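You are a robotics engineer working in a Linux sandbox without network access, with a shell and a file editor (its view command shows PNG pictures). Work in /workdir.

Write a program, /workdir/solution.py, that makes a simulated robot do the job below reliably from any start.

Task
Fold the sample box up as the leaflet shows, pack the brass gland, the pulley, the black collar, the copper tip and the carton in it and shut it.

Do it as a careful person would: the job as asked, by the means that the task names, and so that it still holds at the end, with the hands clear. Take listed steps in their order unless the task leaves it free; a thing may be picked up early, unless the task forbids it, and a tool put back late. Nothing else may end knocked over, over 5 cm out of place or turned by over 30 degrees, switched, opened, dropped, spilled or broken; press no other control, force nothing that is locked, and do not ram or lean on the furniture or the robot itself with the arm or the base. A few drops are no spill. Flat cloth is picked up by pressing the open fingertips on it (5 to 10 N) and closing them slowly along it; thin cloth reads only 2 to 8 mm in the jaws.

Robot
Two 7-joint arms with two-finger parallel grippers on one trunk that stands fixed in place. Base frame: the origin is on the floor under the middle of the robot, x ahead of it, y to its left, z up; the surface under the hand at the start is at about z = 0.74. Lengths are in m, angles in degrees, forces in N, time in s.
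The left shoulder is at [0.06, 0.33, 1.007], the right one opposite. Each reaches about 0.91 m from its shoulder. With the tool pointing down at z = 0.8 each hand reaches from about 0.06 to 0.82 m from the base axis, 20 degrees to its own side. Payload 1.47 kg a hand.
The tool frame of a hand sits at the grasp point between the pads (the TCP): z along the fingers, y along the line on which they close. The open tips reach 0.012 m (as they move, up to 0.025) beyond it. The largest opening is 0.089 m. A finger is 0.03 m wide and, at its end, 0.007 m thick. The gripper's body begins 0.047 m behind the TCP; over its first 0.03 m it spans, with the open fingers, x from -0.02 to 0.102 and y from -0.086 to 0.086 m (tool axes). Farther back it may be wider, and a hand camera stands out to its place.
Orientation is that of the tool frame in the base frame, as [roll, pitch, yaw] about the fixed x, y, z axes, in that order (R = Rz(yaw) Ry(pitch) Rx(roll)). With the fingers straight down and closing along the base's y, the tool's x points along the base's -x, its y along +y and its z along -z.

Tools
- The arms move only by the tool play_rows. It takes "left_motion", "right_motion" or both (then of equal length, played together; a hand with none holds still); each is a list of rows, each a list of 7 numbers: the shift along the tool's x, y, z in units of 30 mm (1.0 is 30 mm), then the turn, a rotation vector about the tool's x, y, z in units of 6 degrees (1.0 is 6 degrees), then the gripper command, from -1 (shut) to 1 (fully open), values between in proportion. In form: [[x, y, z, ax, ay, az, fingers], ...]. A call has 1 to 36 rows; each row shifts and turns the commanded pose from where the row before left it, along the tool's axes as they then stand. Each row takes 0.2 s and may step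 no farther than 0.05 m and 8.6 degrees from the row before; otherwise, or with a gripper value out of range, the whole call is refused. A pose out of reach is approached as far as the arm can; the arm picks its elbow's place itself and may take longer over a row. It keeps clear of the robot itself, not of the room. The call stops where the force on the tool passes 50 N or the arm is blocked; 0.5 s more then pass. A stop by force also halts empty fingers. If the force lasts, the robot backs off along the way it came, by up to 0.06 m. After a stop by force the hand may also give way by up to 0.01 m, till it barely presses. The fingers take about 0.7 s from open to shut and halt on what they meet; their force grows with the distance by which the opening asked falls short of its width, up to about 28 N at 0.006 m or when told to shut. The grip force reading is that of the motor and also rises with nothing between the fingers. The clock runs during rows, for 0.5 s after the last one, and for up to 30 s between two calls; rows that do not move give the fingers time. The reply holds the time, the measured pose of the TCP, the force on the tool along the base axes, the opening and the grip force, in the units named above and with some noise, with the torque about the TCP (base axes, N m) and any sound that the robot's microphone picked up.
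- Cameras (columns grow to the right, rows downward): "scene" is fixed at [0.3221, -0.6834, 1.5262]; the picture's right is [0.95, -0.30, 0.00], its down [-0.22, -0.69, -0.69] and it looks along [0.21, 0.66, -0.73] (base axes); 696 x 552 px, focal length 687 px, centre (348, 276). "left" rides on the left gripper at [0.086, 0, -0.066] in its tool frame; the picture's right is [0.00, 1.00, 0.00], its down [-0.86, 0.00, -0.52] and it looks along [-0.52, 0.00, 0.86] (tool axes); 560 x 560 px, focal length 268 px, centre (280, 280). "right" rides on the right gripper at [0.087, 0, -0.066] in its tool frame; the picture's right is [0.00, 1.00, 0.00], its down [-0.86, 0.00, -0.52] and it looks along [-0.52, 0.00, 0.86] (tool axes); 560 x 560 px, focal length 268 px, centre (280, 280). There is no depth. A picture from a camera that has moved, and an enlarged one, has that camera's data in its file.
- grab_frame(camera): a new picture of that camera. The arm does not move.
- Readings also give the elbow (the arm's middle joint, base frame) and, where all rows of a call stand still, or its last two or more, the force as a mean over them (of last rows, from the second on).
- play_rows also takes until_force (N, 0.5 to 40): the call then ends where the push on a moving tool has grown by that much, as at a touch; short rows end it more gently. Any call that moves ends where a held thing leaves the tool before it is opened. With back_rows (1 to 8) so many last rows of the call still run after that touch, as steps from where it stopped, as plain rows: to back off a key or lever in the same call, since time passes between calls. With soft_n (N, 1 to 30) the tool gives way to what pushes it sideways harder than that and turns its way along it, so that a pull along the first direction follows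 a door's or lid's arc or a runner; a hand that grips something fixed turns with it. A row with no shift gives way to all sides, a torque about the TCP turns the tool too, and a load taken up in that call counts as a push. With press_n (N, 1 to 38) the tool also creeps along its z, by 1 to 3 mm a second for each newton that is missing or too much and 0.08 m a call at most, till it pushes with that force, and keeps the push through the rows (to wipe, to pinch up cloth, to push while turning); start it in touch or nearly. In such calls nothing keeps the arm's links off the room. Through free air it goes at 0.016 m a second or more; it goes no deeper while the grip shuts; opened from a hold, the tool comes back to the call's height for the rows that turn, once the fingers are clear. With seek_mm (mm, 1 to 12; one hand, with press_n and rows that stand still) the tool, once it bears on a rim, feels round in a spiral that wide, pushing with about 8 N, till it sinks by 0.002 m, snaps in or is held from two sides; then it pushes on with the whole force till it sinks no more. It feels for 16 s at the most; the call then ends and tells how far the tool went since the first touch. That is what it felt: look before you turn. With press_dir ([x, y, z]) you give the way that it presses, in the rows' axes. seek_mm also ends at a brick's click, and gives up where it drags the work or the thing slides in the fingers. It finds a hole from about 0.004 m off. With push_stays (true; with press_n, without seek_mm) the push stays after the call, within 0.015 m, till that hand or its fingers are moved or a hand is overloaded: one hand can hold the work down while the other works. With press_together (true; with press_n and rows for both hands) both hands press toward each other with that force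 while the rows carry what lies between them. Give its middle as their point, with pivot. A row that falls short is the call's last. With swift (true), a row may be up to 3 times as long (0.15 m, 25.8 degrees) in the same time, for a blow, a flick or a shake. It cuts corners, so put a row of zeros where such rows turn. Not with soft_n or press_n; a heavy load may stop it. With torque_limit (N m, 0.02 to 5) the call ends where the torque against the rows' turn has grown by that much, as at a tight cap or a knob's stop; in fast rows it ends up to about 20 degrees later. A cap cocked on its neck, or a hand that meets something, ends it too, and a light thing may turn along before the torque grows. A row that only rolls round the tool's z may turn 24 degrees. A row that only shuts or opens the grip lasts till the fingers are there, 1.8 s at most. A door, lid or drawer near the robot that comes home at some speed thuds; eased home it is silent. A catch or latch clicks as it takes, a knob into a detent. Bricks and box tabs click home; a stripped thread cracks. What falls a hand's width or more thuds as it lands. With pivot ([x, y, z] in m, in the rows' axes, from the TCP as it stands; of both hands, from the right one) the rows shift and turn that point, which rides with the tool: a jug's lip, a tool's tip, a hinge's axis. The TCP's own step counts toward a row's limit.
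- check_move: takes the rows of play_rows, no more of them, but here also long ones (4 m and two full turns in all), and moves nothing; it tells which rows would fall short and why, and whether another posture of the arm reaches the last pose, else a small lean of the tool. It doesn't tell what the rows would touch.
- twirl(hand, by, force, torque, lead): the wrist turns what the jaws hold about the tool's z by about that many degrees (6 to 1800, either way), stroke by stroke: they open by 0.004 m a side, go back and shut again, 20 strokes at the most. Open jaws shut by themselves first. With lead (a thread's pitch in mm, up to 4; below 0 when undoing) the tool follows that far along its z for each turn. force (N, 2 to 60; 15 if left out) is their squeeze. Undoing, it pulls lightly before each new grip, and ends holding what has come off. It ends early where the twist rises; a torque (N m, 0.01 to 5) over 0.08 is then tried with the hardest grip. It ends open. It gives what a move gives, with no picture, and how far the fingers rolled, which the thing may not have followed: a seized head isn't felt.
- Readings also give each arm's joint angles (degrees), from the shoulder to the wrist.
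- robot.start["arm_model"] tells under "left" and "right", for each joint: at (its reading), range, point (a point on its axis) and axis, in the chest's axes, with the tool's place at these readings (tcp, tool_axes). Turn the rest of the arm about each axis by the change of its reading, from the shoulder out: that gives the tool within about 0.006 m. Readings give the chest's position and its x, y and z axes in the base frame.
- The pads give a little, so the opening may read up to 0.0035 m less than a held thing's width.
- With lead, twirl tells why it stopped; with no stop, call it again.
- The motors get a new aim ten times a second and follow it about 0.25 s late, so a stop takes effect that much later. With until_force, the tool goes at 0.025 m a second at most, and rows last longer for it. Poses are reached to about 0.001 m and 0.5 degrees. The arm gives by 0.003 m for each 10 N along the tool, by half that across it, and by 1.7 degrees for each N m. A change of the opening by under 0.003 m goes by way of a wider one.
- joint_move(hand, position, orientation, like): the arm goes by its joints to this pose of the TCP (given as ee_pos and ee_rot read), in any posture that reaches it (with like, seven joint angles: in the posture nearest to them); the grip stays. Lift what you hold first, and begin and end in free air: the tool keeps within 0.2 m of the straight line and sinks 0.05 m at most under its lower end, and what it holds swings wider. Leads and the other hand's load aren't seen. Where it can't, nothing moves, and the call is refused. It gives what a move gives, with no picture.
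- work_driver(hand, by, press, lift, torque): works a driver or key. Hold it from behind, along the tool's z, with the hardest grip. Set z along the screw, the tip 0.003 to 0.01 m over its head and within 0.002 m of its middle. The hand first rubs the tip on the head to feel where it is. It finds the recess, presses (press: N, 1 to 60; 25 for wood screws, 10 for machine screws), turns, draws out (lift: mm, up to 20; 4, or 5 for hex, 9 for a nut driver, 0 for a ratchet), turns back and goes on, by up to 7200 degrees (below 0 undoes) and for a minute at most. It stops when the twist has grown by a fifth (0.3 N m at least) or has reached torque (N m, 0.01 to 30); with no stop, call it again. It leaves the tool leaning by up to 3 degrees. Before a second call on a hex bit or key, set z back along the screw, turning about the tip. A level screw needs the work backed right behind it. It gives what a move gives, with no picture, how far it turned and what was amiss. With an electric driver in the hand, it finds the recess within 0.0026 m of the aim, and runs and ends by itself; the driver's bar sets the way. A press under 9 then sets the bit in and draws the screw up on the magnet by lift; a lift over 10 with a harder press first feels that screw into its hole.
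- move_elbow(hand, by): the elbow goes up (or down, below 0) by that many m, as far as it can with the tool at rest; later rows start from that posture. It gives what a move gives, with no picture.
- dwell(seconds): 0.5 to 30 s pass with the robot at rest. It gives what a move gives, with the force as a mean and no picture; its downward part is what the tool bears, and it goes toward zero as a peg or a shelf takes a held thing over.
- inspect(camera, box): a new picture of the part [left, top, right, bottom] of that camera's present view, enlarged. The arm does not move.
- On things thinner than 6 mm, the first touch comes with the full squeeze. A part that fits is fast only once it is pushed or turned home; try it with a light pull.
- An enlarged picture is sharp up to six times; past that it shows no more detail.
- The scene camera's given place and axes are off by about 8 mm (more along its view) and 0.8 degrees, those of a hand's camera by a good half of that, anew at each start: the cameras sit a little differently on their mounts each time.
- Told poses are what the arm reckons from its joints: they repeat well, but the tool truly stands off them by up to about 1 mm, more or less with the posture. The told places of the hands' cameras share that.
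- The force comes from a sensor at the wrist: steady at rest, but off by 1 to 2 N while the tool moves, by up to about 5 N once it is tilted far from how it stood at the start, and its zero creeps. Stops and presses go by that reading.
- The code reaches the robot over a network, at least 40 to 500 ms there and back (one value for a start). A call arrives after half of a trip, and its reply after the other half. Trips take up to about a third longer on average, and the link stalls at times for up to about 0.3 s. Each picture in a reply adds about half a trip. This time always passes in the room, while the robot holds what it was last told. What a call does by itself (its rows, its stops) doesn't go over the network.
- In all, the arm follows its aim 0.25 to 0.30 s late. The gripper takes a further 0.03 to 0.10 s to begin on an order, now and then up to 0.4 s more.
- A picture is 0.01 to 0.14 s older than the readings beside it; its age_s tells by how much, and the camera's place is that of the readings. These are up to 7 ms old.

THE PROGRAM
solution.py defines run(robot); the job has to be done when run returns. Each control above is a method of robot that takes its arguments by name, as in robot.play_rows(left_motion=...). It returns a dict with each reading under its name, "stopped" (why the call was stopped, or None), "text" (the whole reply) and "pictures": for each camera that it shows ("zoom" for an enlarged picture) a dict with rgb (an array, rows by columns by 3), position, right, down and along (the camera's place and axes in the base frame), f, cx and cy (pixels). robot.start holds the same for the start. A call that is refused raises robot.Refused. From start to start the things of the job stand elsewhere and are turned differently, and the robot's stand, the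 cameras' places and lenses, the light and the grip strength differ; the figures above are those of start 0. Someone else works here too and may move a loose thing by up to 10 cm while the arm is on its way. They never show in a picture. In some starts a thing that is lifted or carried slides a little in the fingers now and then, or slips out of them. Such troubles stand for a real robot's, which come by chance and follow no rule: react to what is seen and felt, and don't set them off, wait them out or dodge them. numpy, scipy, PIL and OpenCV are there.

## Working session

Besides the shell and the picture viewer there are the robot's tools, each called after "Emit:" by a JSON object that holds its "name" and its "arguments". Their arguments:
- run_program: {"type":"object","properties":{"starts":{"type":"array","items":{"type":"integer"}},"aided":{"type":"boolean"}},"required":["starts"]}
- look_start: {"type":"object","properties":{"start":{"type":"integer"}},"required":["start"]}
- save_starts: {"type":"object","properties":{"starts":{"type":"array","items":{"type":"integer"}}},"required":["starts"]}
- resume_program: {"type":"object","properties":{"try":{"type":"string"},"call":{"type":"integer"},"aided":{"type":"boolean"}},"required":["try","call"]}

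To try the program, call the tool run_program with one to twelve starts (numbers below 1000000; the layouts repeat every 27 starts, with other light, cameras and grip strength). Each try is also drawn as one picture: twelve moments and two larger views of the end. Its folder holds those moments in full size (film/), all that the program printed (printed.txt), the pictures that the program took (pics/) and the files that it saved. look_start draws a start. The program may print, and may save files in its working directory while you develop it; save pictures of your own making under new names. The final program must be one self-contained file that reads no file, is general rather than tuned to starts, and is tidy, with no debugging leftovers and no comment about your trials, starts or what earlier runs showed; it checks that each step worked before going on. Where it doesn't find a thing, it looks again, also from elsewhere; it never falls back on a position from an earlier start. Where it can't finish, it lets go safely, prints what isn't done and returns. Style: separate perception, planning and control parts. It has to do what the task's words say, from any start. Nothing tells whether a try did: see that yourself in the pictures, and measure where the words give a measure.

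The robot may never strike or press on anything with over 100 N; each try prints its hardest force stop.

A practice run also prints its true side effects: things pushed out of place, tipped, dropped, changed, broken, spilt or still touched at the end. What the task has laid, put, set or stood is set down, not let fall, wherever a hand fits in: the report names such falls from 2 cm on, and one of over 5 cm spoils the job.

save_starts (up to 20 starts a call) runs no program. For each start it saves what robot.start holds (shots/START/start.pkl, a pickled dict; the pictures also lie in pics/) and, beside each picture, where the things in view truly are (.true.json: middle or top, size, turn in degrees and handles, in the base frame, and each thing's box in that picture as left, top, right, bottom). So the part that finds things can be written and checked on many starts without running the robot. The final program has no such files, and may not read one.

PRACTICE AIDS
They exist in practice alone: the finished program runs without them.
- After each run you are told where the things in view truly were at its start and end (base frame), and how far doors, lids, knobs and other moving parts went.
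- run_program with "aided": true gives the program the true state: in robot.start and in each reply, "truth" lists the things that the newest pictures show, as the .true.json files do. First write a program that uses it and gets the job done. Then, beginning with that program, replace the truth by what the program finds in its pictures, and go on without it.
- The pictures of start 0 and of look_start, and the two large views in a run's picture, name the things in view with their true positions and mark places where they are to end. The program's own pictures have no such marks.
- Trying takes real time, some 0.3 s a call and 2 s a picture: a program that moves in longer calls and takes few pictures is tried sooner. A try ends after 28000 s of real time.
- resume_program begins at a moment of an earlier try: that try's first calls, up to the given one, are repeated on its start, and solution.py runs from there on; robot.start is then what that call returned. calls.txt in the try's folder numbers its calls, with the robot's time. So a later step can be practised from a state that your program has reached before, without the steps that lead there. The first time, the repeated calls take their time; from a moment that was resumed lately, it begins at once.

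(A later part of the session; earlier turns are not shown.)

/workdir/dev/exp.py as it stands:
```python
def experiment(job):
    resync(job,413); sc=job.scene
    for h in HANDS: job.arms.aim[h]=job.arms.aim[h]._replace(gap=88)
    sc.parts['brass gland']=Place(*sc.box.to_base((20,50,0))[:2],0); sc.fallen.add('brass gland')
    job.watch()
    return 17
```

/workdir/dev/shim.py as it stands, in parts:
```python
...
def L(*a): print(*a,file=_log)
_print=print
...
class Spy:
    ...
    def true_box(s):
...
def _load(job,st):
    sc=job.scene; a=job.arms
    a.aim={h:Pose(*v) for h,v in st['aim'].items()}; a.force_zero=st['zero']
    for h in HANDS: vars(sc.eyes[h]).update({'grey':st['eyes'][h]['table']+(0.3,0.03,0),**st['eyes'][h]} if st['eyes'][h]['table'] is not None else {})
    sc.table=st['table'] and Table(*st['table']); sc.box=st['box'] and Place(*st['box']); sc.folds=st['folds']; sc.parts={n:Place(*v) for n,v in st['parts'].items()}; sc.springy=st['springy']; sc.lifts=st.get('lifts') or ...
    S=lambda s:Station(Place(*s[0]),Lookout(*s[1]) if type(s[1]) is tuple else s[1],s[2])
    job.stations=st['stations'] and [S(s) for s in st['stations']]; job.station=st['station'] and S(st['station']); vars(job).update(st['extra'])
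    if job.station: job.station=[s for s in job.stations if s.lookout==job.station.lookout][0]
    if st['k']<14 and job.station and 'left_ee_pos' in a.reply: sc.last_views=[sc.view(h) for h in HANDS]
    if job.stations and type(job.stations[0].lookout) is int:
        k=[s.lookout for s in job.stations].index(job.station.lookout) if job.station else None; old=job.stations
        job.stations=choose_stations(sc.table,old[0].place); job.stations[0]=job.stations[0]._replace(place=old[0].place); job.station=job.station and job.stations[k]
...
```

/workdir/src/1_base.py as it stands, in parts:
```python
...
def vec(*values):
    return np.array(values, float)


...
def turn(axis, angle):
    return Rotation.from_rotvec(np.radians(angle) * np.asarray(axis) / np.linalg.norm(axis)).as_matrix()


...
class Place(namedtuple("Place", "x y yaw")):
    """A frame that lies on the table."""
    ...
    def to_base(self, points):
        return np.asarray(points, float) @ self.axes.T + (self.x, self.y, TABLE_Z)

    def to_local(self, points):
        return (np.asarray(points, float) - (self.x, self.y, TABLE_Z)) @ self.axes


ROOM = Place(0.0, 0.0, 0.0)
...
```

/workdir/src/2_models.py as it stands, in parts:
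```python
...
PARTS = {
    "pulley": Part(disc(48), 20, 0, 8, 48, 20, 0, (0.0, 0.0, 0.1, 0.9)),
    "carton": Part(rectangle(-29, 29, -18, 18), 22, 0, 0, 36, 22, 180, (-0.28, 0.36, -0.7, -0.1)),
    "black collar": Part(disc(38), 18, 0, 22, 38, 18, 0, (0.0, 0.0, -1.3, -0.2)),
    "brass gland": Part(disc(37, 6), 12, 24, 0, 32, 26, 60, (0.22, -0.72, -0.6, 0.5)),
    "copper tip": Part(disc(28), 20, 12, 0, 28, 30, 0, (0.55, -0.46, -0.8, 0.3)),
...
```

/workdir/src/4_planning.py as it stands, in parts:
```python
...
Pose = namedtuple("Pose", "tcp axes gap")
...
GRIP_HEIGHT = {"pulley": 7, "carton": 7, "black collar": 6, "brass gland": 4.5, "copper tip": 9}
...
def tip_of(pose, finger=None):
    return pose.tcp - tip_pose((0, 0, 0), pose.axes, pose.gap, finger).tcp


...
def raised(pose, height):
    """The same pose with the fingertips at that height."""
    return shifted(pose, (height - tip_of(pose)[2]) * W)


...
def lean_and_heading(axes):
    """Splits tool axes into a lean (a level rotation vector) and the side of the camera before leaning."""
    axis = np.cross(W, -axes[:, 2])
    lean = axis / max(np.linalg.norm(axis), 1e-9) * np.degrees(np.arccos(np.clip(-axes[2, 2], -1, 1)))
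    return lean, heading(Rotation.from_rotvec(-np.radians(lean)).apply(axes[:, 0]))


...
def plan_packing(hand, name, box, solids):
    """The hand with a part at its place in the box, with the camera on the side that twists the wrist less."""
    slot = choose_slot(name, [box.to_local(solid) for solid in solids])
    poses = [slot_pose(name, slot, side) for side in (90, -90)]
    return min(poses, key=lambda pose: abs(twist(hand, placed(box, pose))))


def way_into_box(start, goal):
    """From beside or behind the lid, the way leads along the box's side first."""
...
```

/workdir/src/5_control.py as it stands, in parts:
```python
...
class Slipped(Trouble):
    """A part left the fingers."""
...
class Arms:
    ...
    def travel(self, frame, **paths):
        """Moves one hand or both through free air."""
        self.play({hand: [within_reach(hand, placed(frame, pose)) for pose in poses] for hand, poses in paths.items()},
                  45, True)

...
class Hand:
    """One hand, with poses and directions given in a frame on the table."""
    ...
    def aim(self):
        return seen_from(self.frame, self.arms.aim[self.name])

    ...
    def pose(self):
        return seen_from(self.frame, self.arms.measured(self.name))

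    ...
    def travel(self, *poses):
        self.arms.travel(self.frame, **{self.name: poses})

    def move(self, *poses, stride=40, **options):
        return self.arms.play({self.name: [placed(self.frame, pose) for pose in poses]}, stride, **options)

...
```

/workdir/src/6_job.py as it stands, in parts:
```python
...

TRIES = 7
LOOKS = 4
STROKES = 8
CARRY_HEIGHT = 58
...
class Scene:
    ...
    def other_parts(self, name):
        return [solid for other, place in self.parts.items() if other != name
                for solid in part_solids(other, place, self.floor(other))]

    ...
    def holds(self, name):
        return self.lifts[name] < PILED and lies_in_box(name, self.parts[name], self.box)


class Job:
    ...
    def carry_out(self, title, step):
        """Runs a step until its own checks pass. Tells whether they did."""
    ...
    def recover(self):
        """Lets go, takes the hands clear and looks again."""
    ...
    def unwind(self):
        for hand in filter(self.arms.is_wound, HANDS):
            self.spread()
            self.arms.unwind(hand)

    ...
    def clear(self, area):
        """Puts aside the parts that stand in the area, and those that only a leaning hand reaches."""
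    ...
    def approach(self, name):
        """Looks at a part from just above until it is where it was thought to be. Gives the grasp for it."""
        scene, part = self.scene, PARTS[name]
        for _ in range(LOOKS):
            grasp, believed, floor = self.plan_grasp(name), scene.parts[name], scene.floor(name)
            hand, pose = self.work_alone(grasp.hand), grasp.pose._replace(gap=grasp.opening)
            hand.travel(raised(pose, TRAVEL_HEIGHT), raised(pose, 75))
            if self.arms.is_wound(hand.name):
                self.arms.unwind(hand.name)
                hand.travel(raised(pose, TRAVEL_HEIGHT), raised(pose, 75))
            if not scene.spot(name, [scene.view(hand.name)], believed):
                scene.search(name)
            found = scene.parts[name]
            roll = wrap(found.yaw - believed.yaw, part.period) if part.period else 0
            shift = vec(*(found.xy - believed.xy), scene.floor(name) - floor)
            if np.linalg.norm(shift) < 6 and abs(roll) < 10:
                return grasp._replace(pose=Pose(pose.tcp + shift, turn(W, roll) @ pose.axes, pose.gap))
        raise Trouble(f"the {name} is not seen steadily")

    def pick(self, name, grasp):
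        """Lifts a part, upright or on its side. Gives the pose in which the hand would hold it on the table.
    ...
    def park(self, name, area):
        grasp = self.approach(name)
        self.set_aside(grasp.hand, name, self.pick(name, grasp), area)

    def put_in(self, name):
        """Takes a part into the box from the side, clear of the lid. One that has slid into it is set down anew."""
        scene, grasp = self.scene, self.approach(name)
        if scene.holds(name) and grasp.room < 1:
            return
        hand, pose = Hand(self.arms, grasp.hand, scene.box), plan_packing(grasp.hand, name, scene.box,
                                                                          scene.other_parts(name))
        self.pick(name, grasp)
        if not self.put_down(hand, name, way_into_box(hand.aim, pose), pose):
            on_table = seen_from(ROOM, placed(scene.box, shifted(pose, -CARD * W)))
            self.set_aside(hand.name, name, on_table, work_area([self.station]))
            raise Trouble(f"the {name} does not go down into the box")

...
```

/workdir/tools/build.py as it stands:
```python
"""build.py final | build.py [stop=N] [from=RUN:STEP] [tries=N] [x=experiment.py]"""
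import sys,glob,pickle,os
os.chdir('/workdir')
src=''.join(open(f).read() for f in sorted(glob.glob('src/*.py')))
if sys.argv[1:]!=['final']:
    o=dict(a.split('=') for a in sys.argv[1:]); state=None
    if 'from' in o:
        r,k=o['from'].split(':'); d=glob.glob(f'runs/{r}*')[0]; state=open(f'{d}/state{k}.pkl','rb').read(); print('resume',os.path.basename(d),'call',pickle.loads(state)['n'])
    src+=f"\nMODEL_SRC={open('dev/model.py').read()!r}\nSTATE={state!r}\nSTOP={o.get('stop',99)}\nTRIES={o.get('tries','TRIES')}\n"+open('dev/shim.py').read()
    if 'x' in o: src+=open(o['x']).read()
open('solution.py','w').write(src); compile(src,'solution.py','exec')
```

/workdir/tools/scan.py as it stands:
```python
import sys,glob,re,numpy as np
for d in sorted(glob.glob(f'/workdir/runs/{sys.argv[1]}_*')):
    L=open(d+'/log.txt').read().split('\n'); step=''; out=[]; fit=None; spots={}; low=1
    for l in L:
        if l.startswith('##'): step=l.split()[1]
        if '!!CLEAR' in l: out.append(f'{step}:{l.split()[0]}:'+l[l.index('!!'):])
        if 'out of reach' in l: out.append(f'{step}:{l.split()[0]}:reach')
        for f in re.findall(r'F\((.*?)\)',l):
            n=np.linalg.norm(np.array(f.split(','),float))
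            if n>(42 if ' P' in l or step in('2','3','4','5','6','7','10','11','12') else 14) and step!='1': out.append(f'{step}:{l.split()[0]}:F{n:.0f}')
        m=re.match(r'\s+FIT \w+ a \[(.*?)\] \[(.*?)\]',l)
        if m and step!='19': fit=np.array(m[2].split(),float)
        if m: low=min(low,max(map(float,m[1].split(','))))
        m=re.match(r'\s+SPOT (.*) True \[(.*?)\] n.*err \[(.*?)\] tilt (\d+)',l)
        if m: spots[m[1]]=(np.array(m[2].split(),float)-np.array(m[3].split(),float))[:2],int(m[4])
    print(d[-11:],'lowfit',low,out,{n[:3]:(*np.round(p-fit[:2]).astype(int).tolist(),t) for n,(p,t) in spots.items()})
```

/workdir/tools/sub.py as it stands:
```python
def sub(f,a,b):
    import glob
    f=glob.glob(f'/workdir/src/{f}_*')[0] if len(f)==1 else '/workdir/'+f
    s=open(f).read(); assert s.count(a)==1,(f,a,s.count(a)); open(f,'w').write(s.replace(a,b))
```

Emit:
{"name": "resume_program", "arguments": {"try": "102_start24", "call": 413, "aided": true}}

```text
start 24: the program ran to its end; ended at 995 s after 97 calls; force stops 0; side effects: none; picture: runs/109_start24/film.png
truly, at the start (base frame, m): sample box middle [0.479, 0.084, 0.741], turned -94.0 degrees; brass gland middle [0.559, 0.3, 0.753], turned -44.0 degrees; sample box inside top [0.48, 0.084, 0.743], turned -94.0 degrees; pulley middle [0.472, 0.294, 0.75], turned -71.0 degrees; black collar middle [0.707, 0.25, 0.749], turned -16.0 degrees; copper tip middle [0.561, -0.126, 0.755], turned -62.0 degrees; carton middle [0.431, -0.266, 0.751], turned 39.0 degrees; sample box right side middle [0.472, -0.025, 0.741], turned to 0.0 degrees (shut 90.0, open 0.0); sample box right front ear middle [0.378, -0.019, 0.741], turned to -0.0 degrees (shut 90.0,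 open 0.0); sample box right back ear middle [0.563, -0.03, 0.741], turned to 0.0 degrees (shut 90.0, open 0.0); sample box left front ear middle [0.392, 0.199, 0.741], turned to -0.0 degrees (shut 90.0, open 0.0); sample box left side middle [0.486, 0.193, 0.741], turned to 0.0 degrees (shut 90.0, open 0.0); sample box front wall middle [0.387, 0.09, 0.741], turned to -0.0 degrees (shut 90.0, open 0.0); sample box wall top middle [0.361, 0.092, 0.741], turned to -0.0 degrees (shut 90.0, open 0.0); sample box inner wall middle [0.336, 0.093, 0.741], turned to -0.0 degrees (shut 90.0, open 0.0); sample box right lid wing middle [0.653, -0.026, 0.741], turned to 0.0 degrees (shut 90.0, open 0.0)
truly, at the end (base frame, m): sample box inside top [0.41, 0.08, 0.743], turned -90.0 degrees; sample box left side middle [0.409, 0.166, 0.764], turned to 89.7 degrees (shut 90.0, open 0.0); sample box left lid wing middle [0.414, 0.162, 0.766], turned to 89.3 degrees (shut 90.0, open 0.0); sample box wall top middle [0.342, 0.08, 0.787], turned to 81.5 degrees (shut 90.0, open 0.0); sample box inner wall middle [0.346, 0.08, 0.765], turned to 97.5 degrees (shut 90.0, open 0.0); sample box lid middle [0.416, 0.08, 0.783], turned to 95.6 degrees (shut 90.0, open 0.0); sample box front wall middle [0.339, 0.08, 0.764], turned to 89.4 degrees (shut 90.0, open 0.0); sample box lid flap middle [0.351, 0.08, 0.762], turned to 84.0 degrees (shut 90.0, open 0.0); sample box back wall middle [0.479, 0.08, 0.764], turned to 87.4 degrees (shut 90.0, open 0.0); sample box right side middle [0.408, -0.007, 0.764], turned to 89.8 degrees (shut 90.0, open 0.0); sample box right lid wing middle [0.413, -0.002, 0.766], turned to 89.4 degrees (shut 90.0, open 0.0)
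truly, parts that move: sample box right side turns from 90 (shut) to 0 (open) degrees: 0 at the start, 0 to 145.8 on the way, 89.8 at the end; sample box right front ear turns from 90 (shut) to 0 (open) degrees: -0 at the start, -24.6 to 172 on the way, 89.6 at the end; sample box right back ear turns from 90 (shut) to 0 (open) degrees: 0 at the start, -24.5 to 172 on the way, 89.4 at the end; sample box left front ear turns from 90 (shut) to 0 (open) degrees: -0 at the start, -24.3 to 172 on the way, 89.6 at the end; sample box left side turns from 90 (shut) to 0 (open) degrees: 0 at the start, 0 to 145.8 on the way, 89.7 at the end; sample box front wall turns from 90 (shut) to 0 (open) degrees: -0 at the start, -0.2 to 90.7 on the way, 89.4 at the end; sample box wall top turns from 90 (shut) to 0 (open) degrees: -0 at the start, -0 to 85.9 on the way, 81.5 at the end; sample box inner wall turns from 90 (shut) to 0 (open) degrees: -0 at the start, -0 to 127 on the way, 97.5 at the end
reached 20
```

```bash
cd /workdir; awk '/^## 18 /{exit} 1' runs/109_start24/log.txt | cut -c1-190
```

```text
414 826s L(45,130,167)g88.1 R(45,-130,168)g88.3   rs=90 ls=90 rlw=91 llw=90 rbe=92 lbe=92 lfe=90 rfe=90 bw=27 box(-0,-1;-0.3)  
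415 827s L(45,115,167)g88.1 R(46,-115,168)g88.3    box(-0,-1;-0.3)  
   FIT True a [0.95] [408.1  80.4  -0.1] {'back wall': 26, 'left wing': 89, 'right wing': 88, 'flap': 51} wt=82 box(-0,1;-0.1)
## 17 pack the brass gland (resume at call 417)
418 831s R(-68,-481,179)g59.5   iw=97 fw=89 box(-0,1;-0.2)  
419 833s L(45,116,167)g88.1    box(-0,1;-0.2)  
420 838s L(20,51,75)g57.1    box(-0,1;-0.2)  
   SPOT brass gland True [434.1 119.6  30. ] lift 20 n15 a0.27 err [ 2.1 -1.4  1. ] tilt 0
422 840s L(20,52,150)g57.1    box(-0,1;-0.2)  
423 842s L(26,39,76)g57.1    box(-0,1;-0.2)  
   SPOT brass gland True [428.1 122.6  45. ] lift 20 n24 a0.51 err [-3.9  1.6 16. ] tilt 0
425 844s L(26,39,150)g57.1    box(-0,1;-0.2)  
426 847s L(20,42,74)g57.1    box(-0,1;-0.2)  
   SPOT brass gland True [431.1 119.6  15. ] lift 20 n30 a0.37 err [ -0.9  -1.4 -14. ] tilt 0
428 849s L(20,42,150)g57.1    box(-0,1;-0.2)  
429 851s L(24,39,75)g57.1    box(-0,1;-0.2)  
   SPOT brass gland True [434.1 122.6  15. ] lift 20 n27 a0.58 err [  2.1   1.6 -14. ] tilt 0
431 854s L(26,42,64)g57.1    box(-0,1;-0.2)  
432 856s L(26,42,31)g57.1    box(-0,1;-0.2)  
433 858s L(26,42,28)g31.9    box(-0,1;-0.2)  
434 859s L(26,42,28)g31.9    box(-0,1;-0.2)  
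435 860s L(26,42,63)g31.9    box(-0,1;-0.2) held[ -2.7  -0.3 -10.1] t0 
436 862s L(34,-30,63)g31.9    box(-0,1;-0.2) held[ -2.2  -0.3 -10.2] t0 
437 866s L(34,-30,6)g31.9 F(0,0,1) touch   box(-0,1;-0.2) held[ -2.5   0.  -10.2] t0 
438 867s L(34,-30,6)g38.4    box(-0,1;-0.2)  
439 868s L(34,-31,37)g38.4    box(-0,1;-0.2)  
440 870s L(34,-30,100)g38.9    box(-0,1;-0.2)  
441 872s L(34,130,135)g38.4 R(-68,-480,179)g59.5    box(-0,1;-0.2)  
442 875s L(45,115,167)g88.3 R(46,-115,167)g87.6    box(-0,1;-0.1)  
   FIT True a [0.91] [408.6  80.5  -0.1] {'back wall': 26, 'left wing': 89, 'right wing': 88, 'flap': 52}  box(-1,0;-0.1)
445 880s R(-69,-481,179)g59.5    box(-1,0;-0.2)  
446 881s L(44,115,167)g88.3    box(-1,0;-0.2)  
447 885s L(-61,0,110)g81.1    box(-1,0;-0.1)  
   SPOT pulley True [379.8  61.3  -0. ]  n28 a0.57 err [ 0.8 -0.7 -0. ] tilt 0
   SPOT carton True [434.2 111.7 154.9]  n63 a0.90 err [ 1.2 -0.3 -0.1] tilt 0
   SPOT black collar True [406.5  25.1   0. ]  n12 a0.27 err [ 0.5 -1.9  0. ] tilt 0
   SPOT brass gland True [441.5  50.4  29.3]  n36 a1.00 err [1.5 0.4 0.3] tilt 0
```

```bash
cd /workdir; python3 - <<'E'
exec(open('/workdir/tools/sub.py').read())
sub('6','and abs(roll) < 10:','and abs(roll) < (30 if scene.lifts[name] else 10):')
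E
cat > dev/drop.py <<'E'
def where(job,name):
    sp=job.arms.robot; t=sp.T.get(name)
    if not t: return 'unseen'
    return f"{sp.true_box().to_local(np.array(t['centre'])*1000).round()} t{t['tilt']}"
def drops(job,name,side,points):
    sc=job.scene; a=job.arms; res=[]; pr=globals()['print']; msgs=[]
    def pr2(*x,**k):
        if 'file' not in k: msgs.append(str(x[0]).split(': ',1)[-1])
        else: return _print(*x,**k)
        _print('PRINT',*x,file=_log)
    globals()['print']=pr2
    for u,v,speed in points:
        L(f'#### drop {name} at',u,v,speed,'call',a.robot.n); msgs.clear()
        try:
            job.unwind()
            g=job.approach(name); hand=Hand(a,g.hand,sc.box); pose=plan_packing(g.hand,name,sc.box,sc.other_parts(name)); job.pick(name,g); gap=hand.aim.gap
            P=lambda vv,gp: raised(pose._replace(tcp=vec(u,vv,0)),CARRY_HEIGHT+GRIP_HEIGHT[name])._replace(gap=gp)
            hand.travel(*[raised(p,CARRY_HEIGHT+GRIP_HEIGHT[name])._replace(gap=gap) for p in way_into_box(hand.aim,pose)],P(v+side*2*speed,gap))
            a.carrying=None
            hand.move(P(v+side*speed,gap),P(v,gap),P(v-side*speed,gap+14),P(v-side*speed,gap+14),stride=50)
            sc.parts[name]=Place(*sc.box.to_base((u,v-side*speed,0))[:2],sc.parts[name].yaw)
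        except Trouble as e: msgs.append('SETUP '+str(e))
        job.packed.discard(name); job.recover(); w0=where(job,name)
        ok=job.carry_out('pack',partial(job.pack,name))
        res.append(f"RES {name} {(u,v,speed)} landed {w0} -> {ok} {where(job,name)} {msgs}"); L(res[-1])
        if not ok: break
    L('END',*[f'{n}: {where(job,n)};' for n in PARTS])
    globals()['print']=pr
E
cat dev/drop.py > dev/exp.py; cat >> dev/exp.py <<'E'
def experiment(job):
    drops(job,'brass gland',1,[(25,62,0),(25,8,0),(25,95,20),(25,75,30),(25,45,30),(25,30,30),(25,82,0),(10,20,20),(25,110,30),(35,60,10)])
E
python3 tools/build.py from=104_start24:17 x=dev/exp.py
```

```text
resume 104_start24 call 395
```

Emit:
{"name": "resume_program", "arguments": {"try": "104_start24", "call": 395, "aided": true}}

```text
start 24: the program ran to its end; ended at 1827 s after 543 calls; force stops 1, the hardest at 57 N; side effects: none; picture: runs/110_start24/film.png
truly, at the start (base frame, m): sample box middle [0.479, 0.084, 0.741], turned -94.0 degrees; brass gland middle [0.559, 0.3, 0.753], turned -44.0 degrees; sample box inside top [0.48, 0.084, 0.743], turned -94.0 degrees; pulley middle [0.472, 0.294, 0.75], turned -71.0 degrees; black collar middle [0.707, 0.25, 0.749], turned -16.0 degrees; copper tip middle [0.561, -0.126, 0.755], turned -62.0 degrees; carton middle [0.431, -0.266, 0.751], turned 39.0 degrees; sample box right side middle [0.472, -0.025, 0.741], turned to 0.0 degrees (shut 90.0, open 0.0); sample box right front ear middle [0.378, -0.019, 0.741], turned to -0.0 degrees (shut 90.0, open 0.0); sample box right back ear middle [0.563, -0.03, 0.741], turned to 0.0 degrees (shut 90.0, open 0.0); sample box left front ear middle [0.392, 0.199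, 0.741], turned to -0.0 degrees (shut 90.0, open 0.0); sample box left side middle [0.486, 0.193, 0.741], turned to 0.0 degrees (shut 90.0, open 0.0); sample box front wall middle [0.387, 0.09, 0.741], turned to -0.0 degrees (shut 90.0, open 0.0); sample box wall top middle [0.361, 0.092, 0.741], turned to -0.0 degrees (shut 90.0, open 0.0); sample box inner wall middle [0.336, 0.093, 0.741], turned to -0.0 degrees (shut 90.0, open 0.0); sample box right lid wing middle [0.653, -0.026, 0.741], turned to 0.0 degrees (shut 90.0, open 0.0)
truly, at the end (base frame, m): sample box middle [0.407, 0.082, 0.741], turned -90.0 degrees; brass gland middle [0.424, 0.064, 0.758], turned -32.0 degrees; sample box inside top [0.409, 0.082, 0.743], turned -90.0 degrees; pulley middle [0.379, 0.062, 0.753], turned -77.0 degrees; black collar middle [0.404, 0.027, 0.752], turned -92.0 degrees; copper tip middle [0.561, -0.126, 0.755], turned -62.0 degrees; carton middle [0.433, 0.111, 0.754], turned -27.0 degrees; sample box wall top middle [0.341, 0.082, 0.787], turned to 81.6 degrees (shut 90.0, open 0.0); sample box inner wall middle [0.345, 0.082, 0.765], turned to 97.4 degrees (shut 90.0, open 0.0); sample box front wall middle [0.338, 0.082, 0.764], turned to 89.4 degrees (shut 90.0, open 0.0); sample box right side middle [0.407, -0.004, 0.764], turned to 89.0 degrees (shut 90.0, open 0.0); sample box left side middle [0.407, 0.169, 0.764], turned to 89.6 degrees (shut 90.0, open 0.0); sample box right back ear middle [0.472, 0.021, 0.764], turned to 92.3 degrees (shut 90.0, open 0.0); sample box left back ear middle [0.472, 0.144, 0.764], turned to 93.5 degrees (shut 90.0, open 0.0); sample box back wall middle [0.497, 0.082, 0.752], turned to 26.4 degrees (shut 90.0, open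 0.0); sample box lid middle [0.574, 0.082, 0.79], turned to -0.3 degrees (shut 90.0, open 0.0)
truly, parts that move: sample box right side turns from 90 (shut) to 0 (open) degrees: 0 at the start, 0 to 89.7 on the way, 89 at the end; sample box right front ear turns from 90 (shut) to 0 (open) degrees: -0 at the start, -0 to 99.8 on the way, 89.6 at the end; sample box right back ear turns from 90 (shut) to 0 (open) degrees: 0 at the start, 0 to 105 on the way, 92.3 at the end; sample box left front ear turns from 90 (shut) to 0 (open) degrees: -0 at the start, -0 to 109.1 on the way, 89.6 at the end; sample box left side turns from 90 (shut) to 0 (open) degrees: 0 at the start, 0 to 89.9 on the way, 89.6 at the end; sample box front wall turns from 90 (shut) to 0 (open) degrees: -0 at the start, -0 to 91.2 on the way, 89.4 at the end; sample box wall top turns from 90 (shut) to 0 (open) degrees: -0 at the start, -0 to 86.2 on the way, 81.6 at the end; sample box inner wall turns from 90 (shut) to 0 (open) degrees: -0 at the start, -0 to 125.7 on the way, 97.4 at the end
```

```bash
cd /workdir; grep -h "^RES\|^END\|Traceback" runs/110_start24/log.txt | cut -c1-420
```

```text
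RES brass gland (25, 62, 0) landed [150. 215.  13.] t0 -> True [ 24. -30.  16.] t0 ['SETUP the brass gland left the fingers']
RES brass gland (25, 8, 0) landed [ 17. -18.  18.] t104 -> True [ 17. -18.  18.] t104 ['the brass gland is not seen steadily', 'the brass gland is not seen steadily', 'the brass gland is not seen steadily']
RES brass gland (25, 95, 20) landed [ 17. -18.  18.] t104 -> True [ 17. -18.  18.] t104 ['SETUP the brass gland is not seen steadily', 'the brass gland is not seen steadily', 'the brass gland is not seen steadily', 'the brass gland is not seen steadily']
RES brass gland (25, 75, 30) landed [ 17. -18.  18.] t104 -> True [ 17. -18.  18.] t104 ['SETUP the fingers touch something beside the brass gland']
RES brass gland (25, 45, 30) landed [ 17. -18.  18.] t104 -> True [ 17. -18.  18.] t104 ['SETUP the brass gland is not seen steadily']
RES brass gland (25, 30, 30) landed [ 17. -18.  18.] t104 -> True [ 17. -18.  18.] t104 ['SETUP the brass gland is not seen steadily']
RES brass gland (25, 82, 0) landed [ 17. -18.  18.] t104 -> True [ 17. -18.  18.] t104 ['SETUP the brass gland is not seen steadily']
RES brass gland (10, 20, 20) landed [ 17. -18.  18.] t104 -> True [ 17. -18.  18.] t104 ['SETUP the brass gland is not seen steadily', 'the brass gland is not seen steadily', 'the brass gland is not seen steadily']
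RES brass gland (25, 110, 30) landed [ 17. -18.  18.] t104 -> True [ 17. -18.  18.] t104 ['SETUP the brass gland is not seen steadily']
RES brass gland (35, 60, 10) landed [ 17. -18.  18.] t104 -> True [ 17. -18.  18.] t104 ['SETUP the fingers touch something beside the brass gland', 'the brass gland is not seen steadily']
END pulley: [-28. -20.  13.] t0; carton: [26. 29. 14.] t0; black collar: [ -3. -55.  12.] t0; brass gland: [ 17. -18.  18.] t104; copper tip: [ 154. -208.   15.] t0;
```

```bash
cd /workdir; python3 - <<'E'
exec(open('/workdir/tools/sub.py').read())
sub('6','''        """Looks at a part from just above until it is where it was thought to be. Gives the grasp for it."""
        scene, part = self.scene, PARTS[name]
        for _ in range(LOOKS):''','''        """Looks at a part from just above until it is where it was thought to be. Gives the grasp for it.
        A part that has toppled shows no steady turn, so in the end its place alone counts."""
        scene, part = self.scene, PARTS[name]
        for look in range(LOOKS):''')
sub('6','''            if np.linalg.norm(shift) < 6 and abs(roll) < (30 if scene.lifts[name] else 10):
                return grasp._replace(pose=Pose(pose.tcp + shift, turn(W, roll) @ pose.axes, pose.gap))
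''','''            if np.linalg.norm(shift) < 6 and (abs(roll) < 10 or look >= 2):
                return grasp._replace(pose=Pose(pose.tcp + shift, turn(W, np.clip(roll, -10, 10)) @ pose.axes, pose.gap))
''')
sub('6','''        """Takes a part into the box from the side, clear of the lid. One that has slid into it is set down anew."""
        scene, grasp = self.scene, self.approach(name)
        if scene.holds(name) and grasp.room < 1:
            return
''','''        """Takes a part into the box from the side, clear of the lid.
        One that has slid into the box is set down anew, if the fingers can get hold of it there."""
        scene, grasp = self.scene, self.approach(name)
        if scene.holds(name):
            self.packed.add(name)
            if grasp.room < 1:
                return
''')
sub('6','''        self.pick(name, grasp)
        if not self.put_down(hand, name, way_into''','''        self.pick(name, grasp)
        self.packed.discard(name)
        if not self.put_down(hand, name, way_into''')
sub('6','TRIES = 7','TRIES = 10')
sub('6','LOOKS = 4','LOOKS = 5')
E
cat > dev/inject.py <<'E'
def where(job,name):
    sp=job.arms.robot; t=sp.T.get(name)
    return f"{sp.true_box().to_local(np.array(t['centre'])*1000).round()} t{t['tilt']}" if t else 'unseen'
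_pd=Job.put_down; _dropped=set(); _rng=[]
def put_down(self,hand,name,way,pose):
    if not _rng: _rng.append(np.random.default_rng(int(1e4*sum(self.arms.robot.start['left_ee_pos']))+SEED))
    if hand.frame is ROOM or name in _dropped or not way: return _pd(self,hand,name,way,pose)
    _dropped.add(name); gap=hand.aim.gap; a=self.arms
    P=[raised(p,CARRY_HEIGHT+GRIP_HEIGHT[name])._replace(gap=gap) for p in [hand.aim,*way,pose]]
    d=P[-1].tcp-P[-2].tcp; n=np.linalg.norm(d); d/=n; s=_rng[0].uniform(55,n); sp=_rng[0].uniform(5,40)
    at=lambda k,g:Pose(P[-2].tcp+min(s+k*sp,n)*d,P[-1].axes,g)
    hand.travel(*P[:-1],at(-2,gap)); a.carrying=None
    hand.move(at(-1,gap),at(0,gap+20),at(1,gap+20),at(1,gap+20),stride=50)
    self.scene.parts[name]=Place(*hand.frame.to_base(tip_of(hand.pose))[:2],hand.frame.yaw+lean_and_heading(hand.pose.axes)[1])
    L('INJECT',name,tip_of(at(0,gap)).round(),'speed',round(sp),'landed',where(self,name))
    raise Slipped('dropped '+name[-6:])
Job.put_down=put_down
_sl=Job.shut_lid
def shut_lid(self): L('PACKED',*[f'{n[-6:]} {where(self,n)};' for n in PARTS]); _sl(self)
Job.shut_lid=shut_lid
E
(echo "SEED=1"; cat dev/inject.py) > dev/exp.py; python3 tools/build.py x=dev/exp.py; awk 'length>120{print FILENAME": "FNR}' src/*.py
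```

```text
src/6_job.py: 476
```

Emit:
{"name": "run_program", "arguments": {"starts": [26,14,20,6], "aided": true}}

```text
start 26: the program ran to its end; ended at 1778 s after 849 calls; force stops 1, the hardest at 50 N; side effects: none; picture: runs/111_start26/film.png
truly, at the start (base frame, m): sample box middle [0.543, -0.082, 0.741], turned -69.0 degrees; brass gland middle [0.575, 0.136, 0.753], turned -2.0 degrees; sample box inside top [0.544, -0.081, 0.743], turned -69.0 degrees; pulley middle [0.639, 0.248, 0.75], turned -28.0 degrees; black collar middle [0.672, 0.139, 0.749], turned 113.0 degrees; copper tip middle [0.51, -0.294, 0.755], turned -1.0 degrees; carton middle [0.702, -0.254, 0.751], turned -69.0 degrees; sample box left side middle [0.503, 0.02, 0.741], turned to 0.0 degrees (shut 90.0, open 0.0); sample box inner wall middle [0.409, -0.133, 0.741], turned to -0.0 degrees (shut 90.0, open 0.0); sample box wall top middle [0.433, -0.124, 0.741], turned to -0.0 degrees (shut 90.0, open 0.0); sample box left front ear middle [0.416, -0.014, 0.741], turned to -0.0 degrees (shut 90.0, open 0.0); sample box front wall middle [0.457, -0.115, 0.741], turned to -0.0 degrees (shut 90.0, open 0.0); sample box left back ear middle [0.589, 0.053, 0.741], turned to 0.0 degrees (shut 90.0, open 0.0); sample box right front ear middle [0.494, -0.217, 0.741], turned to -0.0 degrees (shut 90.0, open 0.0); sample box left lid wing middle [0.676, 0.076, 0.741], turned to 0.0 degrees (shut 90.0, open 0.0); sample box right side middle [0.582, -0.184, 0.741], turned to 0.0 degrees (shut 90.0, open 0.0)
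truly, at the end (base frame, m): sample box middle [0.477, 0.082, 0.741], turned -90.0 degrees; brass gland middle [0.48, 0.119, 0.756], turned -120.0 degrees; sample box inside top [0.479, 0.082, 0.743], turned -90.0 degrees; pulley middle [0.45, 0.061, 0.753], turned -56.0 degrees; black collar middle [0.492, 0.083, 0.752], turned -70.0 degrees; copper tip middle [0.493, -0.024, 0.754], turned 87.0 degrees; carton middle [0.511, 0.032, 0.761], turned -13.0 degrees; sample box left side middle [0.477, 0.168, 0.764], turned to 90.2 degrees (shut 90.0, open 0.0); sample box wall top middle [0.411, 0.081, 0.787], turned to 82.2 degrees (shut 90.0, open 0.0); sample box front wall middle [0.408, 0.081, 0.764], turned to 89.4 degrees (shut 90.0, open 0.0); sample box inner wall middle [0.415, 0.081, 0.765], turned to 96.8 degrees (shut 90.0, open 0.0); sample box left back ear middle [0.541, 0.143, 0.764], turned to 92.6 degrees (shut 90.0, open 0.0); sample box left lid wing middle [0.637, 0.164, 0.808], turned to 90.8 degrees (shut 90.0, open 0.0); sample box back wall middle [0.566, 0.082, 0.752], turned to 27.8 degrees (shut 90.0, open 0.0)
truly, parts that move: sample box left side turns from 90 (shut) to 0 (open) degrees: 0 at the start, 0 to 145.6 on the way, 90.2 at the end; sample box inner wall turns from 90 (shut) to 0 (open) degrees: -0 at the start, -0 to 127 on the way, 96.8 at the end; sample box wall top turns from 90 (shut) to 0 (open) degrees: -0 at the start, -0 to 87.3 on the way, 82.2 at the end; sample box left front ear turns from 90 (shut) to 0 (open) degrees: -0 at the start, -24 to 172 on the way, 89.6 at the end; sample box front wall turns from 90 (shut) to 0 (open) degrees: -0 at the start, -0.2 to 90.7 on the way, 89.4 at the end; sample box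 left back ear turns from 90 (shut) to 0 (open) degrees: 0 at the start, -23.9 to 172 on the way, 92.6 at the end; sample box right front ear turns from 90 (shut) to 0 (open) degrees: -0 at the start, -24.6 to 172 on the way, 89.6 at the end; sample box left lid wing turns from 90 (shut) to 0 (open) degrees: 0 at the start, 0 to 172 on the way, 90.8 at the end
fold the back wall: stopped in row 4 (left hand): the force on the tool passed its limit at 50 N (the readings are from after the stop); the commanded pose is now the measured one
pack the pulley: dropped pulley
pack the carton: dropped carton
pack the black collar: dropped collar
pack the black collar: not seen in the box: carton
pack the black collar: not seen in the box: carton
pack the black collar: not seen in the box: carton
pack the black collar: not seen in the box: carton
pack the brass gland: dropped  gland
pack the copper tip: dropped er tip
pack the copper tip: the fingers touch something beside the copper tip
pack the copper tip: the fingers touch something beside the copper tip
pack the copper tip: the fingers touch something beside the copper tip
pack the copper tip: the fingers touch something beside the copper tip
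pack the copper tip: the fingers touch something beside the copper tip
pack the copper tip: the fingers touch something beside the copper tip
pack the copper tip: the fingers touch something beside the copper tip
pack the copper tip: the fingers touch something beside the copper tip
pack the copper tip: the fingers touch something beside the copper tip
FAILED at 18 pack the copper tip

start 14: the program ran to its end; ended at 1098 s after 582 calls; force stops 0; side effects: none; picture: runs/111_start14/film.png
truly, at the start (base frame, m): sample box middle [0.552, -0.09, 0.741], turned -93.0 degrees; brass gland middle [0.752, 0.133, 0.753], turned -163.0 degrees; sample box inside top [0.554, -0.09, 0.743], turned -93.0 degrees; pulley middle [0.466, 0.223, 0.75], turned 106.0 degrees; black collar middle [0.573, 0.113, 0.749], turned -172.0 degrees; copper tip middle [0.573, -0.375, 0.755], turned 29.0 degrees; carton middle [0.681, -0.414, 0.751], turned 13.0 degrees; sample box left front ear middle [0.463, 0.024, 0.741], turned to -0.0 degrees (shut 90.0, open 0.0); sample box right front ear middle [0.453, -0.194, 0.741], turned to -0.0 degrees (shut 90.0, open 0.0); sample box left side middle [0.557, 0.019, 0.741], turned to 0.0 degrees (shut 90.0, open 0.0); sample box wall top middle [0.435, -0.084, 0.741], turned to -0.0 degrees (shut 90.0, open 0.0); sample box inner wall middle [0.409, -0.083, 0.741], turned to 0.0 degrees (shut 90.0, open 0.0); sample box front wall middle [0.46, -0.085, 0.741], turned to -0.0 degrees (shut 90.0, open 0.0); sample box right side middle [0.547, -0.199, 0.741], turned to 0.0 degrees (shut 90.0, open 0.0); sample box left back ear middle [0.648, 0.015, 0.741], turned to 0.0 degrees (shut 90.0, open 0.0);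 sample box right back ear middle [0.638, -0.203, 0.741], turned to 0.0 degrees (shut 90.0, open 0.0)
truly, at the end (base frame, m): sample box inside top [0.441, 0.034, 0.743], turned -89.0 degrees; sample box left side middle [0.438, 0.121, 0.764], turned to 89.6 degrees (shut 90.0, open 0.0); sample box left lid wing middle [0.443, 0.117, 0.767], turned to 88.7 degrees (shut 90.0, open 0.0); sample box wall top middle [0.373, 0.033, 0.787], turned to 82.7 degrees (shut 90.0, open 0.0); sample box right side middle [0.441, -0.052, 0.764], turned to 89.9 degrees (shut 90.0, open 0.0); sample box right lid wing middle [0.446, -0.048, 0.767], turned to 88.8 degrees (shut 90.0, open 0.0); sample box front wall middle [0.37, 0.033, 0.764], turned to 89.4 degrees (shut 90.0, open 0.0); sample box inner wall middle [0.377, 0.033, 0.765], turned to 96.4 degrees (shut 90.0, open 0.0); sample box lid flap middle [0.382, 0.033, 0.763], turned to 84.5 degrees (shut 90.0, open 0.0); sample box lid middle [0.446, 0.034, 0.784], turned to 95.0 degrees (shut 90.0, open 0.0); sample box back wall middle [0.509, 0.035, 0.764], turned to 87.3 degrees (shut 90.0, open 0.0)
truly, parts that move: sample box left front ear turns from 90 (shut) to 0 (open) degrees: -0 at the start, -24.4 to 172 on the way, 89.6 at the end; sample box right front ear turns from 90 (shut) to 0 (open) degrees: -0 at the start, -24.1 to 172 on the way, 89.6 at the end; sample box left side turns from 90 (shut) to 0 (open) degrees: 0 at the start, -0.1 to 145.8 on the way, 89.6 at the end; sample box wall top turns from 90 (shut) to 0 (open) degrees: -0 at the start, -0 to 86.9 on the way, 82.7 at the end; sample box inner wall turns from 90 (shut) to 0 (open) degrees: 0 at the start, 0 to 128 on the way, 96.4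 at the end; sample box front wall turns from 90 (shut) to 0 (open) degrees: -0 at the start, -0.2 to 90.7 on the way, 89.4 at the end; sample box right side turns from 90 (shut) to 0 (open) degrees: 0 at the start, 0 to 145.6 on the way, 89.9 at the end; sample box left back ear turns from 90 (shut) to 0 (open) degrees: 0 at the start, -24.4 to 172 on the way, 89.4 at the end
pack the pulley: dropped pulley
pack the carton: dropped carton
pack the black collar: dropped collar
pack the black collar: the black collar left the fingers
pack the brass gland: dropped  gland
pack the brass gland: the fingers touch something beside the brass gland
pack the copper tip: dropped er tip
reached 20

start 20: the program ran to its end; ended at 911 s after 495 calls; force stops 1, the hardest at 50 N; side effects: sm pins was dropped, not set down; picture: runs/111_start20/film.png
truly, at the start (base frame, m): sample box middle [0.46, 0.094, 0.741], turned -61.0 degrees; brass gland middle [0.471, 0.378, 0.753], turned 68.0 degrees; sample box inside top [0.461, 0.095, 0.743], turned -61.0 degrees; pulley middle [0.315, 0.247, 0.75], turned -7.0 degrees; black collar middle [0.52, 0.296, 0.749], turned -111.0 degrees; copper tip middle [0.392, -0.175, 0.755], turned 2.0 degrees; carton middle [0.347, -0.244, 0.751], turned -57.0 degrees; sample box right front ear middle [0.429, -0.047, 0.741], turned to -0.0 degrees (shut 90.0, open 0.0); sample box right side middle [0.512, -0.002, 0.741], turned to 0.0 degrees (shut 90.0, open 0.0); sample box left side middle [0.407, 0.19, 0.741], turned to 0.0 degrees (shut 90.0, open 0.0); sample box left back ear middle [0.487, 0.233, 0.741], turned to 0.0 degrees (shut 90.0, open 0.0); sample box wall top middle [0.357, 0.037, 0.741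], turned to -0.0 degrees (shut 90.0, open 0.0); sample box front wall middle [0.379, 0.05, 0.741], turned to -0.0 degrees (shut 90.0, open 0.0); sample box inner wall middle [0.334, 0.025, 0.741], turned to 0.0 degrees (shut 90.0, open 0.0); sample box left front ear middle [0.325, 0.144, 0.741], turned to -0.0 degrees (shut 90.0, open 0.0); sample box right back ear middle [0.592, 0.042, 0.741], turned to 0.0 degrees (shut 90.0, open 0.0)
truly, at the end (base frame, m): sample box middle [0.372, 0.165, 0.741], turned -90.0 degrees; brass gland middle [0.471, 0.378, 0.753], turned 68.0 degrees; sample box inside top [0.374, 0.165, 0.743], turned -90.0 degrees; pulley middle [0.344, 0.146, 0.753], turned -49.0 degrees; black collar middle [0.562, 0.404, 0.749], turned -110.0 degrees; copper tip middle [0.392, -0.175, 0.755], turned 2.0 degrees; carton middle [0.396, 0.044, 0.751], turned -28.0 degrees; sample box left side middle [0.373, 0.252, 0.764], turned to 89.9 degrees (shut 90.0, open 0.0); sample box left back ear middle [0.437, 0.226, 0.764], turned to 92.0 degrees (shut 90.0, open 0.0); sample box wall top middle [0.306, 0.166, 0.787], turned to 82.9 degrees (shut 90.0, open 0.0); sample box left lid wing middle [0.536, 0.247, 0.805], turned to 90.1 degrees (shut 90.0, open 0.0); sample box inner wall middle [0.31, 0.166, 0.765], turned to 96.1 degrees (shut 90.0, open 0.0); sample box front wall middle [0.303, 0.166, 0.764], turned to 89.4 degrees (shut 90.0, open 0.0); sample box back wall middle [0.462, 0.165, 0.751], turned to 25.7 degrees (shut 90.0, open 0.0); sample box lid middle [0.54, 0.165, 0.788], turned to -0.7 degrees (shut 90.0, open 0.0); sample box right back ear middle [0.437, 0.104, 0.764], turned to 91.8 degrees (shut 90.0, open 0.0)
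truly, parts that move: sample box right front ear turns from 90 (shut) to 0 (open) degrees: -0 at the start, -23.4 to 172 on the way, 89.6 at the end; sample box right side turns from 90 (shut) to 0 (open) degrees: 0 at the start, 0 to 145.4 on the way, 88.8 at the end; sample box left side turns from 90 (shut) to 0 (open) degrees: 0 at the start, -0.1 to 145.6 on the way, 89.9 at the end; sample box left back ear turns from 90 (shut) to 0 (open) degrees: 0 at the start, -23.9 to 172 on the way, 92 at the end; sample box wall top turns from 90 (shut) to 0 (open) degrees: -0 at the start, -0 to 86.1 on the way, 82.9 at the end; sample box front wall turns from 90 (shut) to 0 (open) degrees: -0 at the start, -0.2 to 90.7 on the way, 89.4 at the end; sample box inner wall turns from 90 (shut) to 0 (open) degrees: 0 at the start, 0 to 126.9 on the way, 96.1 at the end; sample box left front ear turns from 90 (shut) to 0 (open) degrees: -0 at the start, -23.9 to 172 on the way, 89.6 at the end
pack the pulley: dropped pulley
pack the carton: dropped carton
pack the carton: the fingers touch something beside the carton
pack the carton: the fingers touch something beside the carton
pack the carton: the fingers touch something beside the carton
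pack the carton: the fingers touch something beside the carton
pack the carton: the fingers touch something beside the carton
pack the carton: the fingers touch something beside the carton
pack the carton: the fingers touch something beside the carton
pack the carton: the fingers touch something beside the carton
pack the carton: the fingers touch something beside the carton
FAILED at 15 pack the carton

start 6: the program ran to its end; ended at 1595 s after 878 calls; force stops 0; side effects: sm gland on the floor; sm pulley on the floor; sm collar on the floor; sm pins on the floor; sample box right dust is still touched; sm pulley was dropped, not set down; picture: runs/111_start6/film.png
truly, at the start (base frame, m): sample box middle [0.576, 0.095, 0.741], turned -116.0 degrees; brass gland middle [0.592, 0.48, 0.753], turned 116.0 degrees; sample box inside top [0.577, 0.094, 0.743], turned -116.0 degrees; pulley middle [0.667, 0.413, 0.75], turned 156.0 degrees; black collar middle [0.51, 0.449, 0.749], turned 164.0 degrees; copper tip middle [0.617, -0.111, 0.755], turned 107.0 degrees; carton middle [0.53, -0.196, 0.751], turned -13.0 degrees; sample box right side middle [0.528, -0.004, 0.741], turned to 0.0 degrees (shut 90.0, open 0.0); sample box right front ear middle [0.443, 0.037, 0.741], turned to -0.0 degrees (shut 90.0, open 0.0); sample box right back ear middle [0.611, -0.043, 0.741], turned to 0.0 degrees (shut 90.0, open 0.0); sample box front wall middle [0.493, 0.135, 0.741], turned to -0.0 degrees (shut 90.0, open 0.0); sample box wall top middle [0.47, 0.146, 0.741], turned to -0.0 degrees (shut 90.0, open 0.0); sample box left front ear middle [0.538, 0.234, 0.741], turned to -0.0 degrees (shut 90.0, open 0.0); sample box inner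 wall middle [0.447, 0.157, 0.741], turned to 0.0 degrees (shut 90.0, open 0.0); sample box back wall middle [0.658, 0.055, 0.741], turned to -0.0 degrees (shut 90.0, open 0.0); sample box right lid wing middle [0.696, -0.073, 0.741], turned to 0.0 degrees (shut 90.0, open 0.0)
truly, at the end (base frame, m): sample box middle [0.18, 0.034, 0.258], turned 172.0 degrees; brass gland middle [0.205, 0.296, 0.013], turned 145.0 degrees; sample box inside top [0.18, 0.034, 0.255], turned 172.0 degrees; pulley middle [0.241, 0.065, 0.023], turned 106.0 degrees; black collar middle [0.445, 0.26, 0.019], turned -164.0 degrees; copper tip middle [0.569, 0.175, 0.754], turned -180.0 degrees; carton middle [0.286, 0.39, 0.011], turned -117.0 degrees
truly, parts that move: sample box right side turns from 90 (shut) to 0 (open) degrees: 0 at the start, 0 to 145.6 on the way, 88.5 at the end; sample box right front ear turns from 90 (shut) to 0 (open) degrees: -0 at the start, -23.6 to 172 on the way, 89.9 at the end; sample box right back ear turns from 90 (shut) to 0 (open) degrees: 0 at the start, -23.6 to 172 on the way, 86.9 at the end; sample box front wall turns from 90 (shut) to 0 (open) degrees: -0 at the start, -0.1 to 90.7 on the way, 89.4 at the end; sample box wall top turns from 90 (shut) to 0 (open) degrees: -0 at the start, -0 to 86 on the way, 81.7 at the end; sample box left front ear turns from 90 (shut) to 0 (open) degrees: -0 at the start, -24 to 172 on the way, 89.6 at the end; sample box inner wall turns from 90 (shut) to 0 (open) degrees: 0 at the start, 0 to 124.7 on the way, 97.2 at the end; sample box back wall turns from 90 (shut) to 0 (open) degrees: -0 at the start, -0.2 to 76.1 on the way, 51.1 at the end
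pack the pulley: dropped pulley
pack the carton: dropped carton
pack the black collar: dropped collar
pack the brass gland: dropped  gland
pack the copper tip: dropped er tip
pack the copper tip: the box is not found
while taking the hands clear: the box is not found
pack the copper tip: the box is not found
while taking the hands clear: the box is not found
pack the copper tip: the box is not found
while taking the hands clear: the box is not found
pack the copper tip: the box is not found
while taking the hands clear: the box is not found
pack the copper tip: the box is not found
while taking the hands clear: the box is not found
pack the copper tip: the box is not found
while taking the hands clear: the box is not found
pack the copper tip: the box is not found
while taking the hands clear: the box is not found
pack the copper tip: the box is not found
while taking the hands clear: the box is not found
pack the copper tip: the box is not found
while taking the hands clear: the box is not found
FAILED at 18 pack the copper tip
```

```bash
cd /workdir; for d in runs/111_*; do echo $d; grep -h "^INJECT\|^PACKED\|Traceback\|LEAN" $d/log.txt | cut -c1-200; done; python3 tools/scan.py 111 | cut -c1-200 | head -40
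```

```text
runs/111_start14
   LEAN left 2
   LEAN left 2
   LEAN left 2
INJECT pulley [-10.  69.  64.] speed 36 landed [ -2. 113.  10.] t0
INJECT carton [27.  2. 64.] speed 21 landed [27. -6. 23.] t37
INJECT black collar [ 3. 32. 63.] speed 7 landed [ 1. 44. 12.] t0
INJECT brass gland [  8. 104.  62.] speed 19 landed [ 11. 116.  13.] t0
INJECT copper tip [-25.  -6.  67.] speed 12 landed [-23. -16.  38.] t0
PACKED pulley [-27. -20.  13.] t0; carton [29. -8. 23.] t37; collar [ 2. 45. 12.] t0;  gland [  1. -54.  16.] t0; er tip [-32.  39.  18.] t0;
runs/111_start20
INJECT pulley [-10.  72.  64.] speed 26 landed [-17. 165.  10.] t180
INJECT carton [ 27. -86.  64.] speed 37 landed [  25. -125.   11.] t0
runs/111_start26
INJECT pulley [-25.  -7.  64.] speed 17 landed [-22.   2.  13.] t0
INJECT carton [ 27. -39.  64.] speed 37 landed [ 35. -50.  21.] t90
INJECT black collar [14. 99. 63.] speed 40 landed [ 16. 115.   9.] t0
INJECT brass gland [ 2. 40. 62.] speed 25 landed [ 5. 55. 16.] t0
INJECT copper tip [ -6. -94.  67.] speed 13 landed [  17. -105.   14.] t90
runs/111_start6
INJECT pulley [-12.  58.  64.] speed 12 landed [-9. 25. 13.] t180
INJECT carton [ 26. -38.  64.] speed 5 landed [ 23. -40.  14.] t0
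INJECT black collar [ 38. 111.  63.] speed 19 landed [ 40. 140.   9.] t0
INJECT brass gland [-24.  -1.  62.] speed 13 landed [-20.  19.  36.] t0
INJECT copper tip [  3. -98.  67.] speed 34 landed [ -41. -102.   15.] t0
111_start14 lowfit 0.71 ['10:235:!!CLEAR 7'] {}
111_start20 lowfit 0.79 ['10:247:!!CLEAR 8'] {}
111_start26 lowfit 0.81 ['9:252:reach', '10:275:!!CLEAR 8', '11:303:!!CLEAR 5'] {}
/111_start6 lowfit 0.0 ['11:263:!!CLEAR 6', '12:291:!!CLEAR 6'] {}
```

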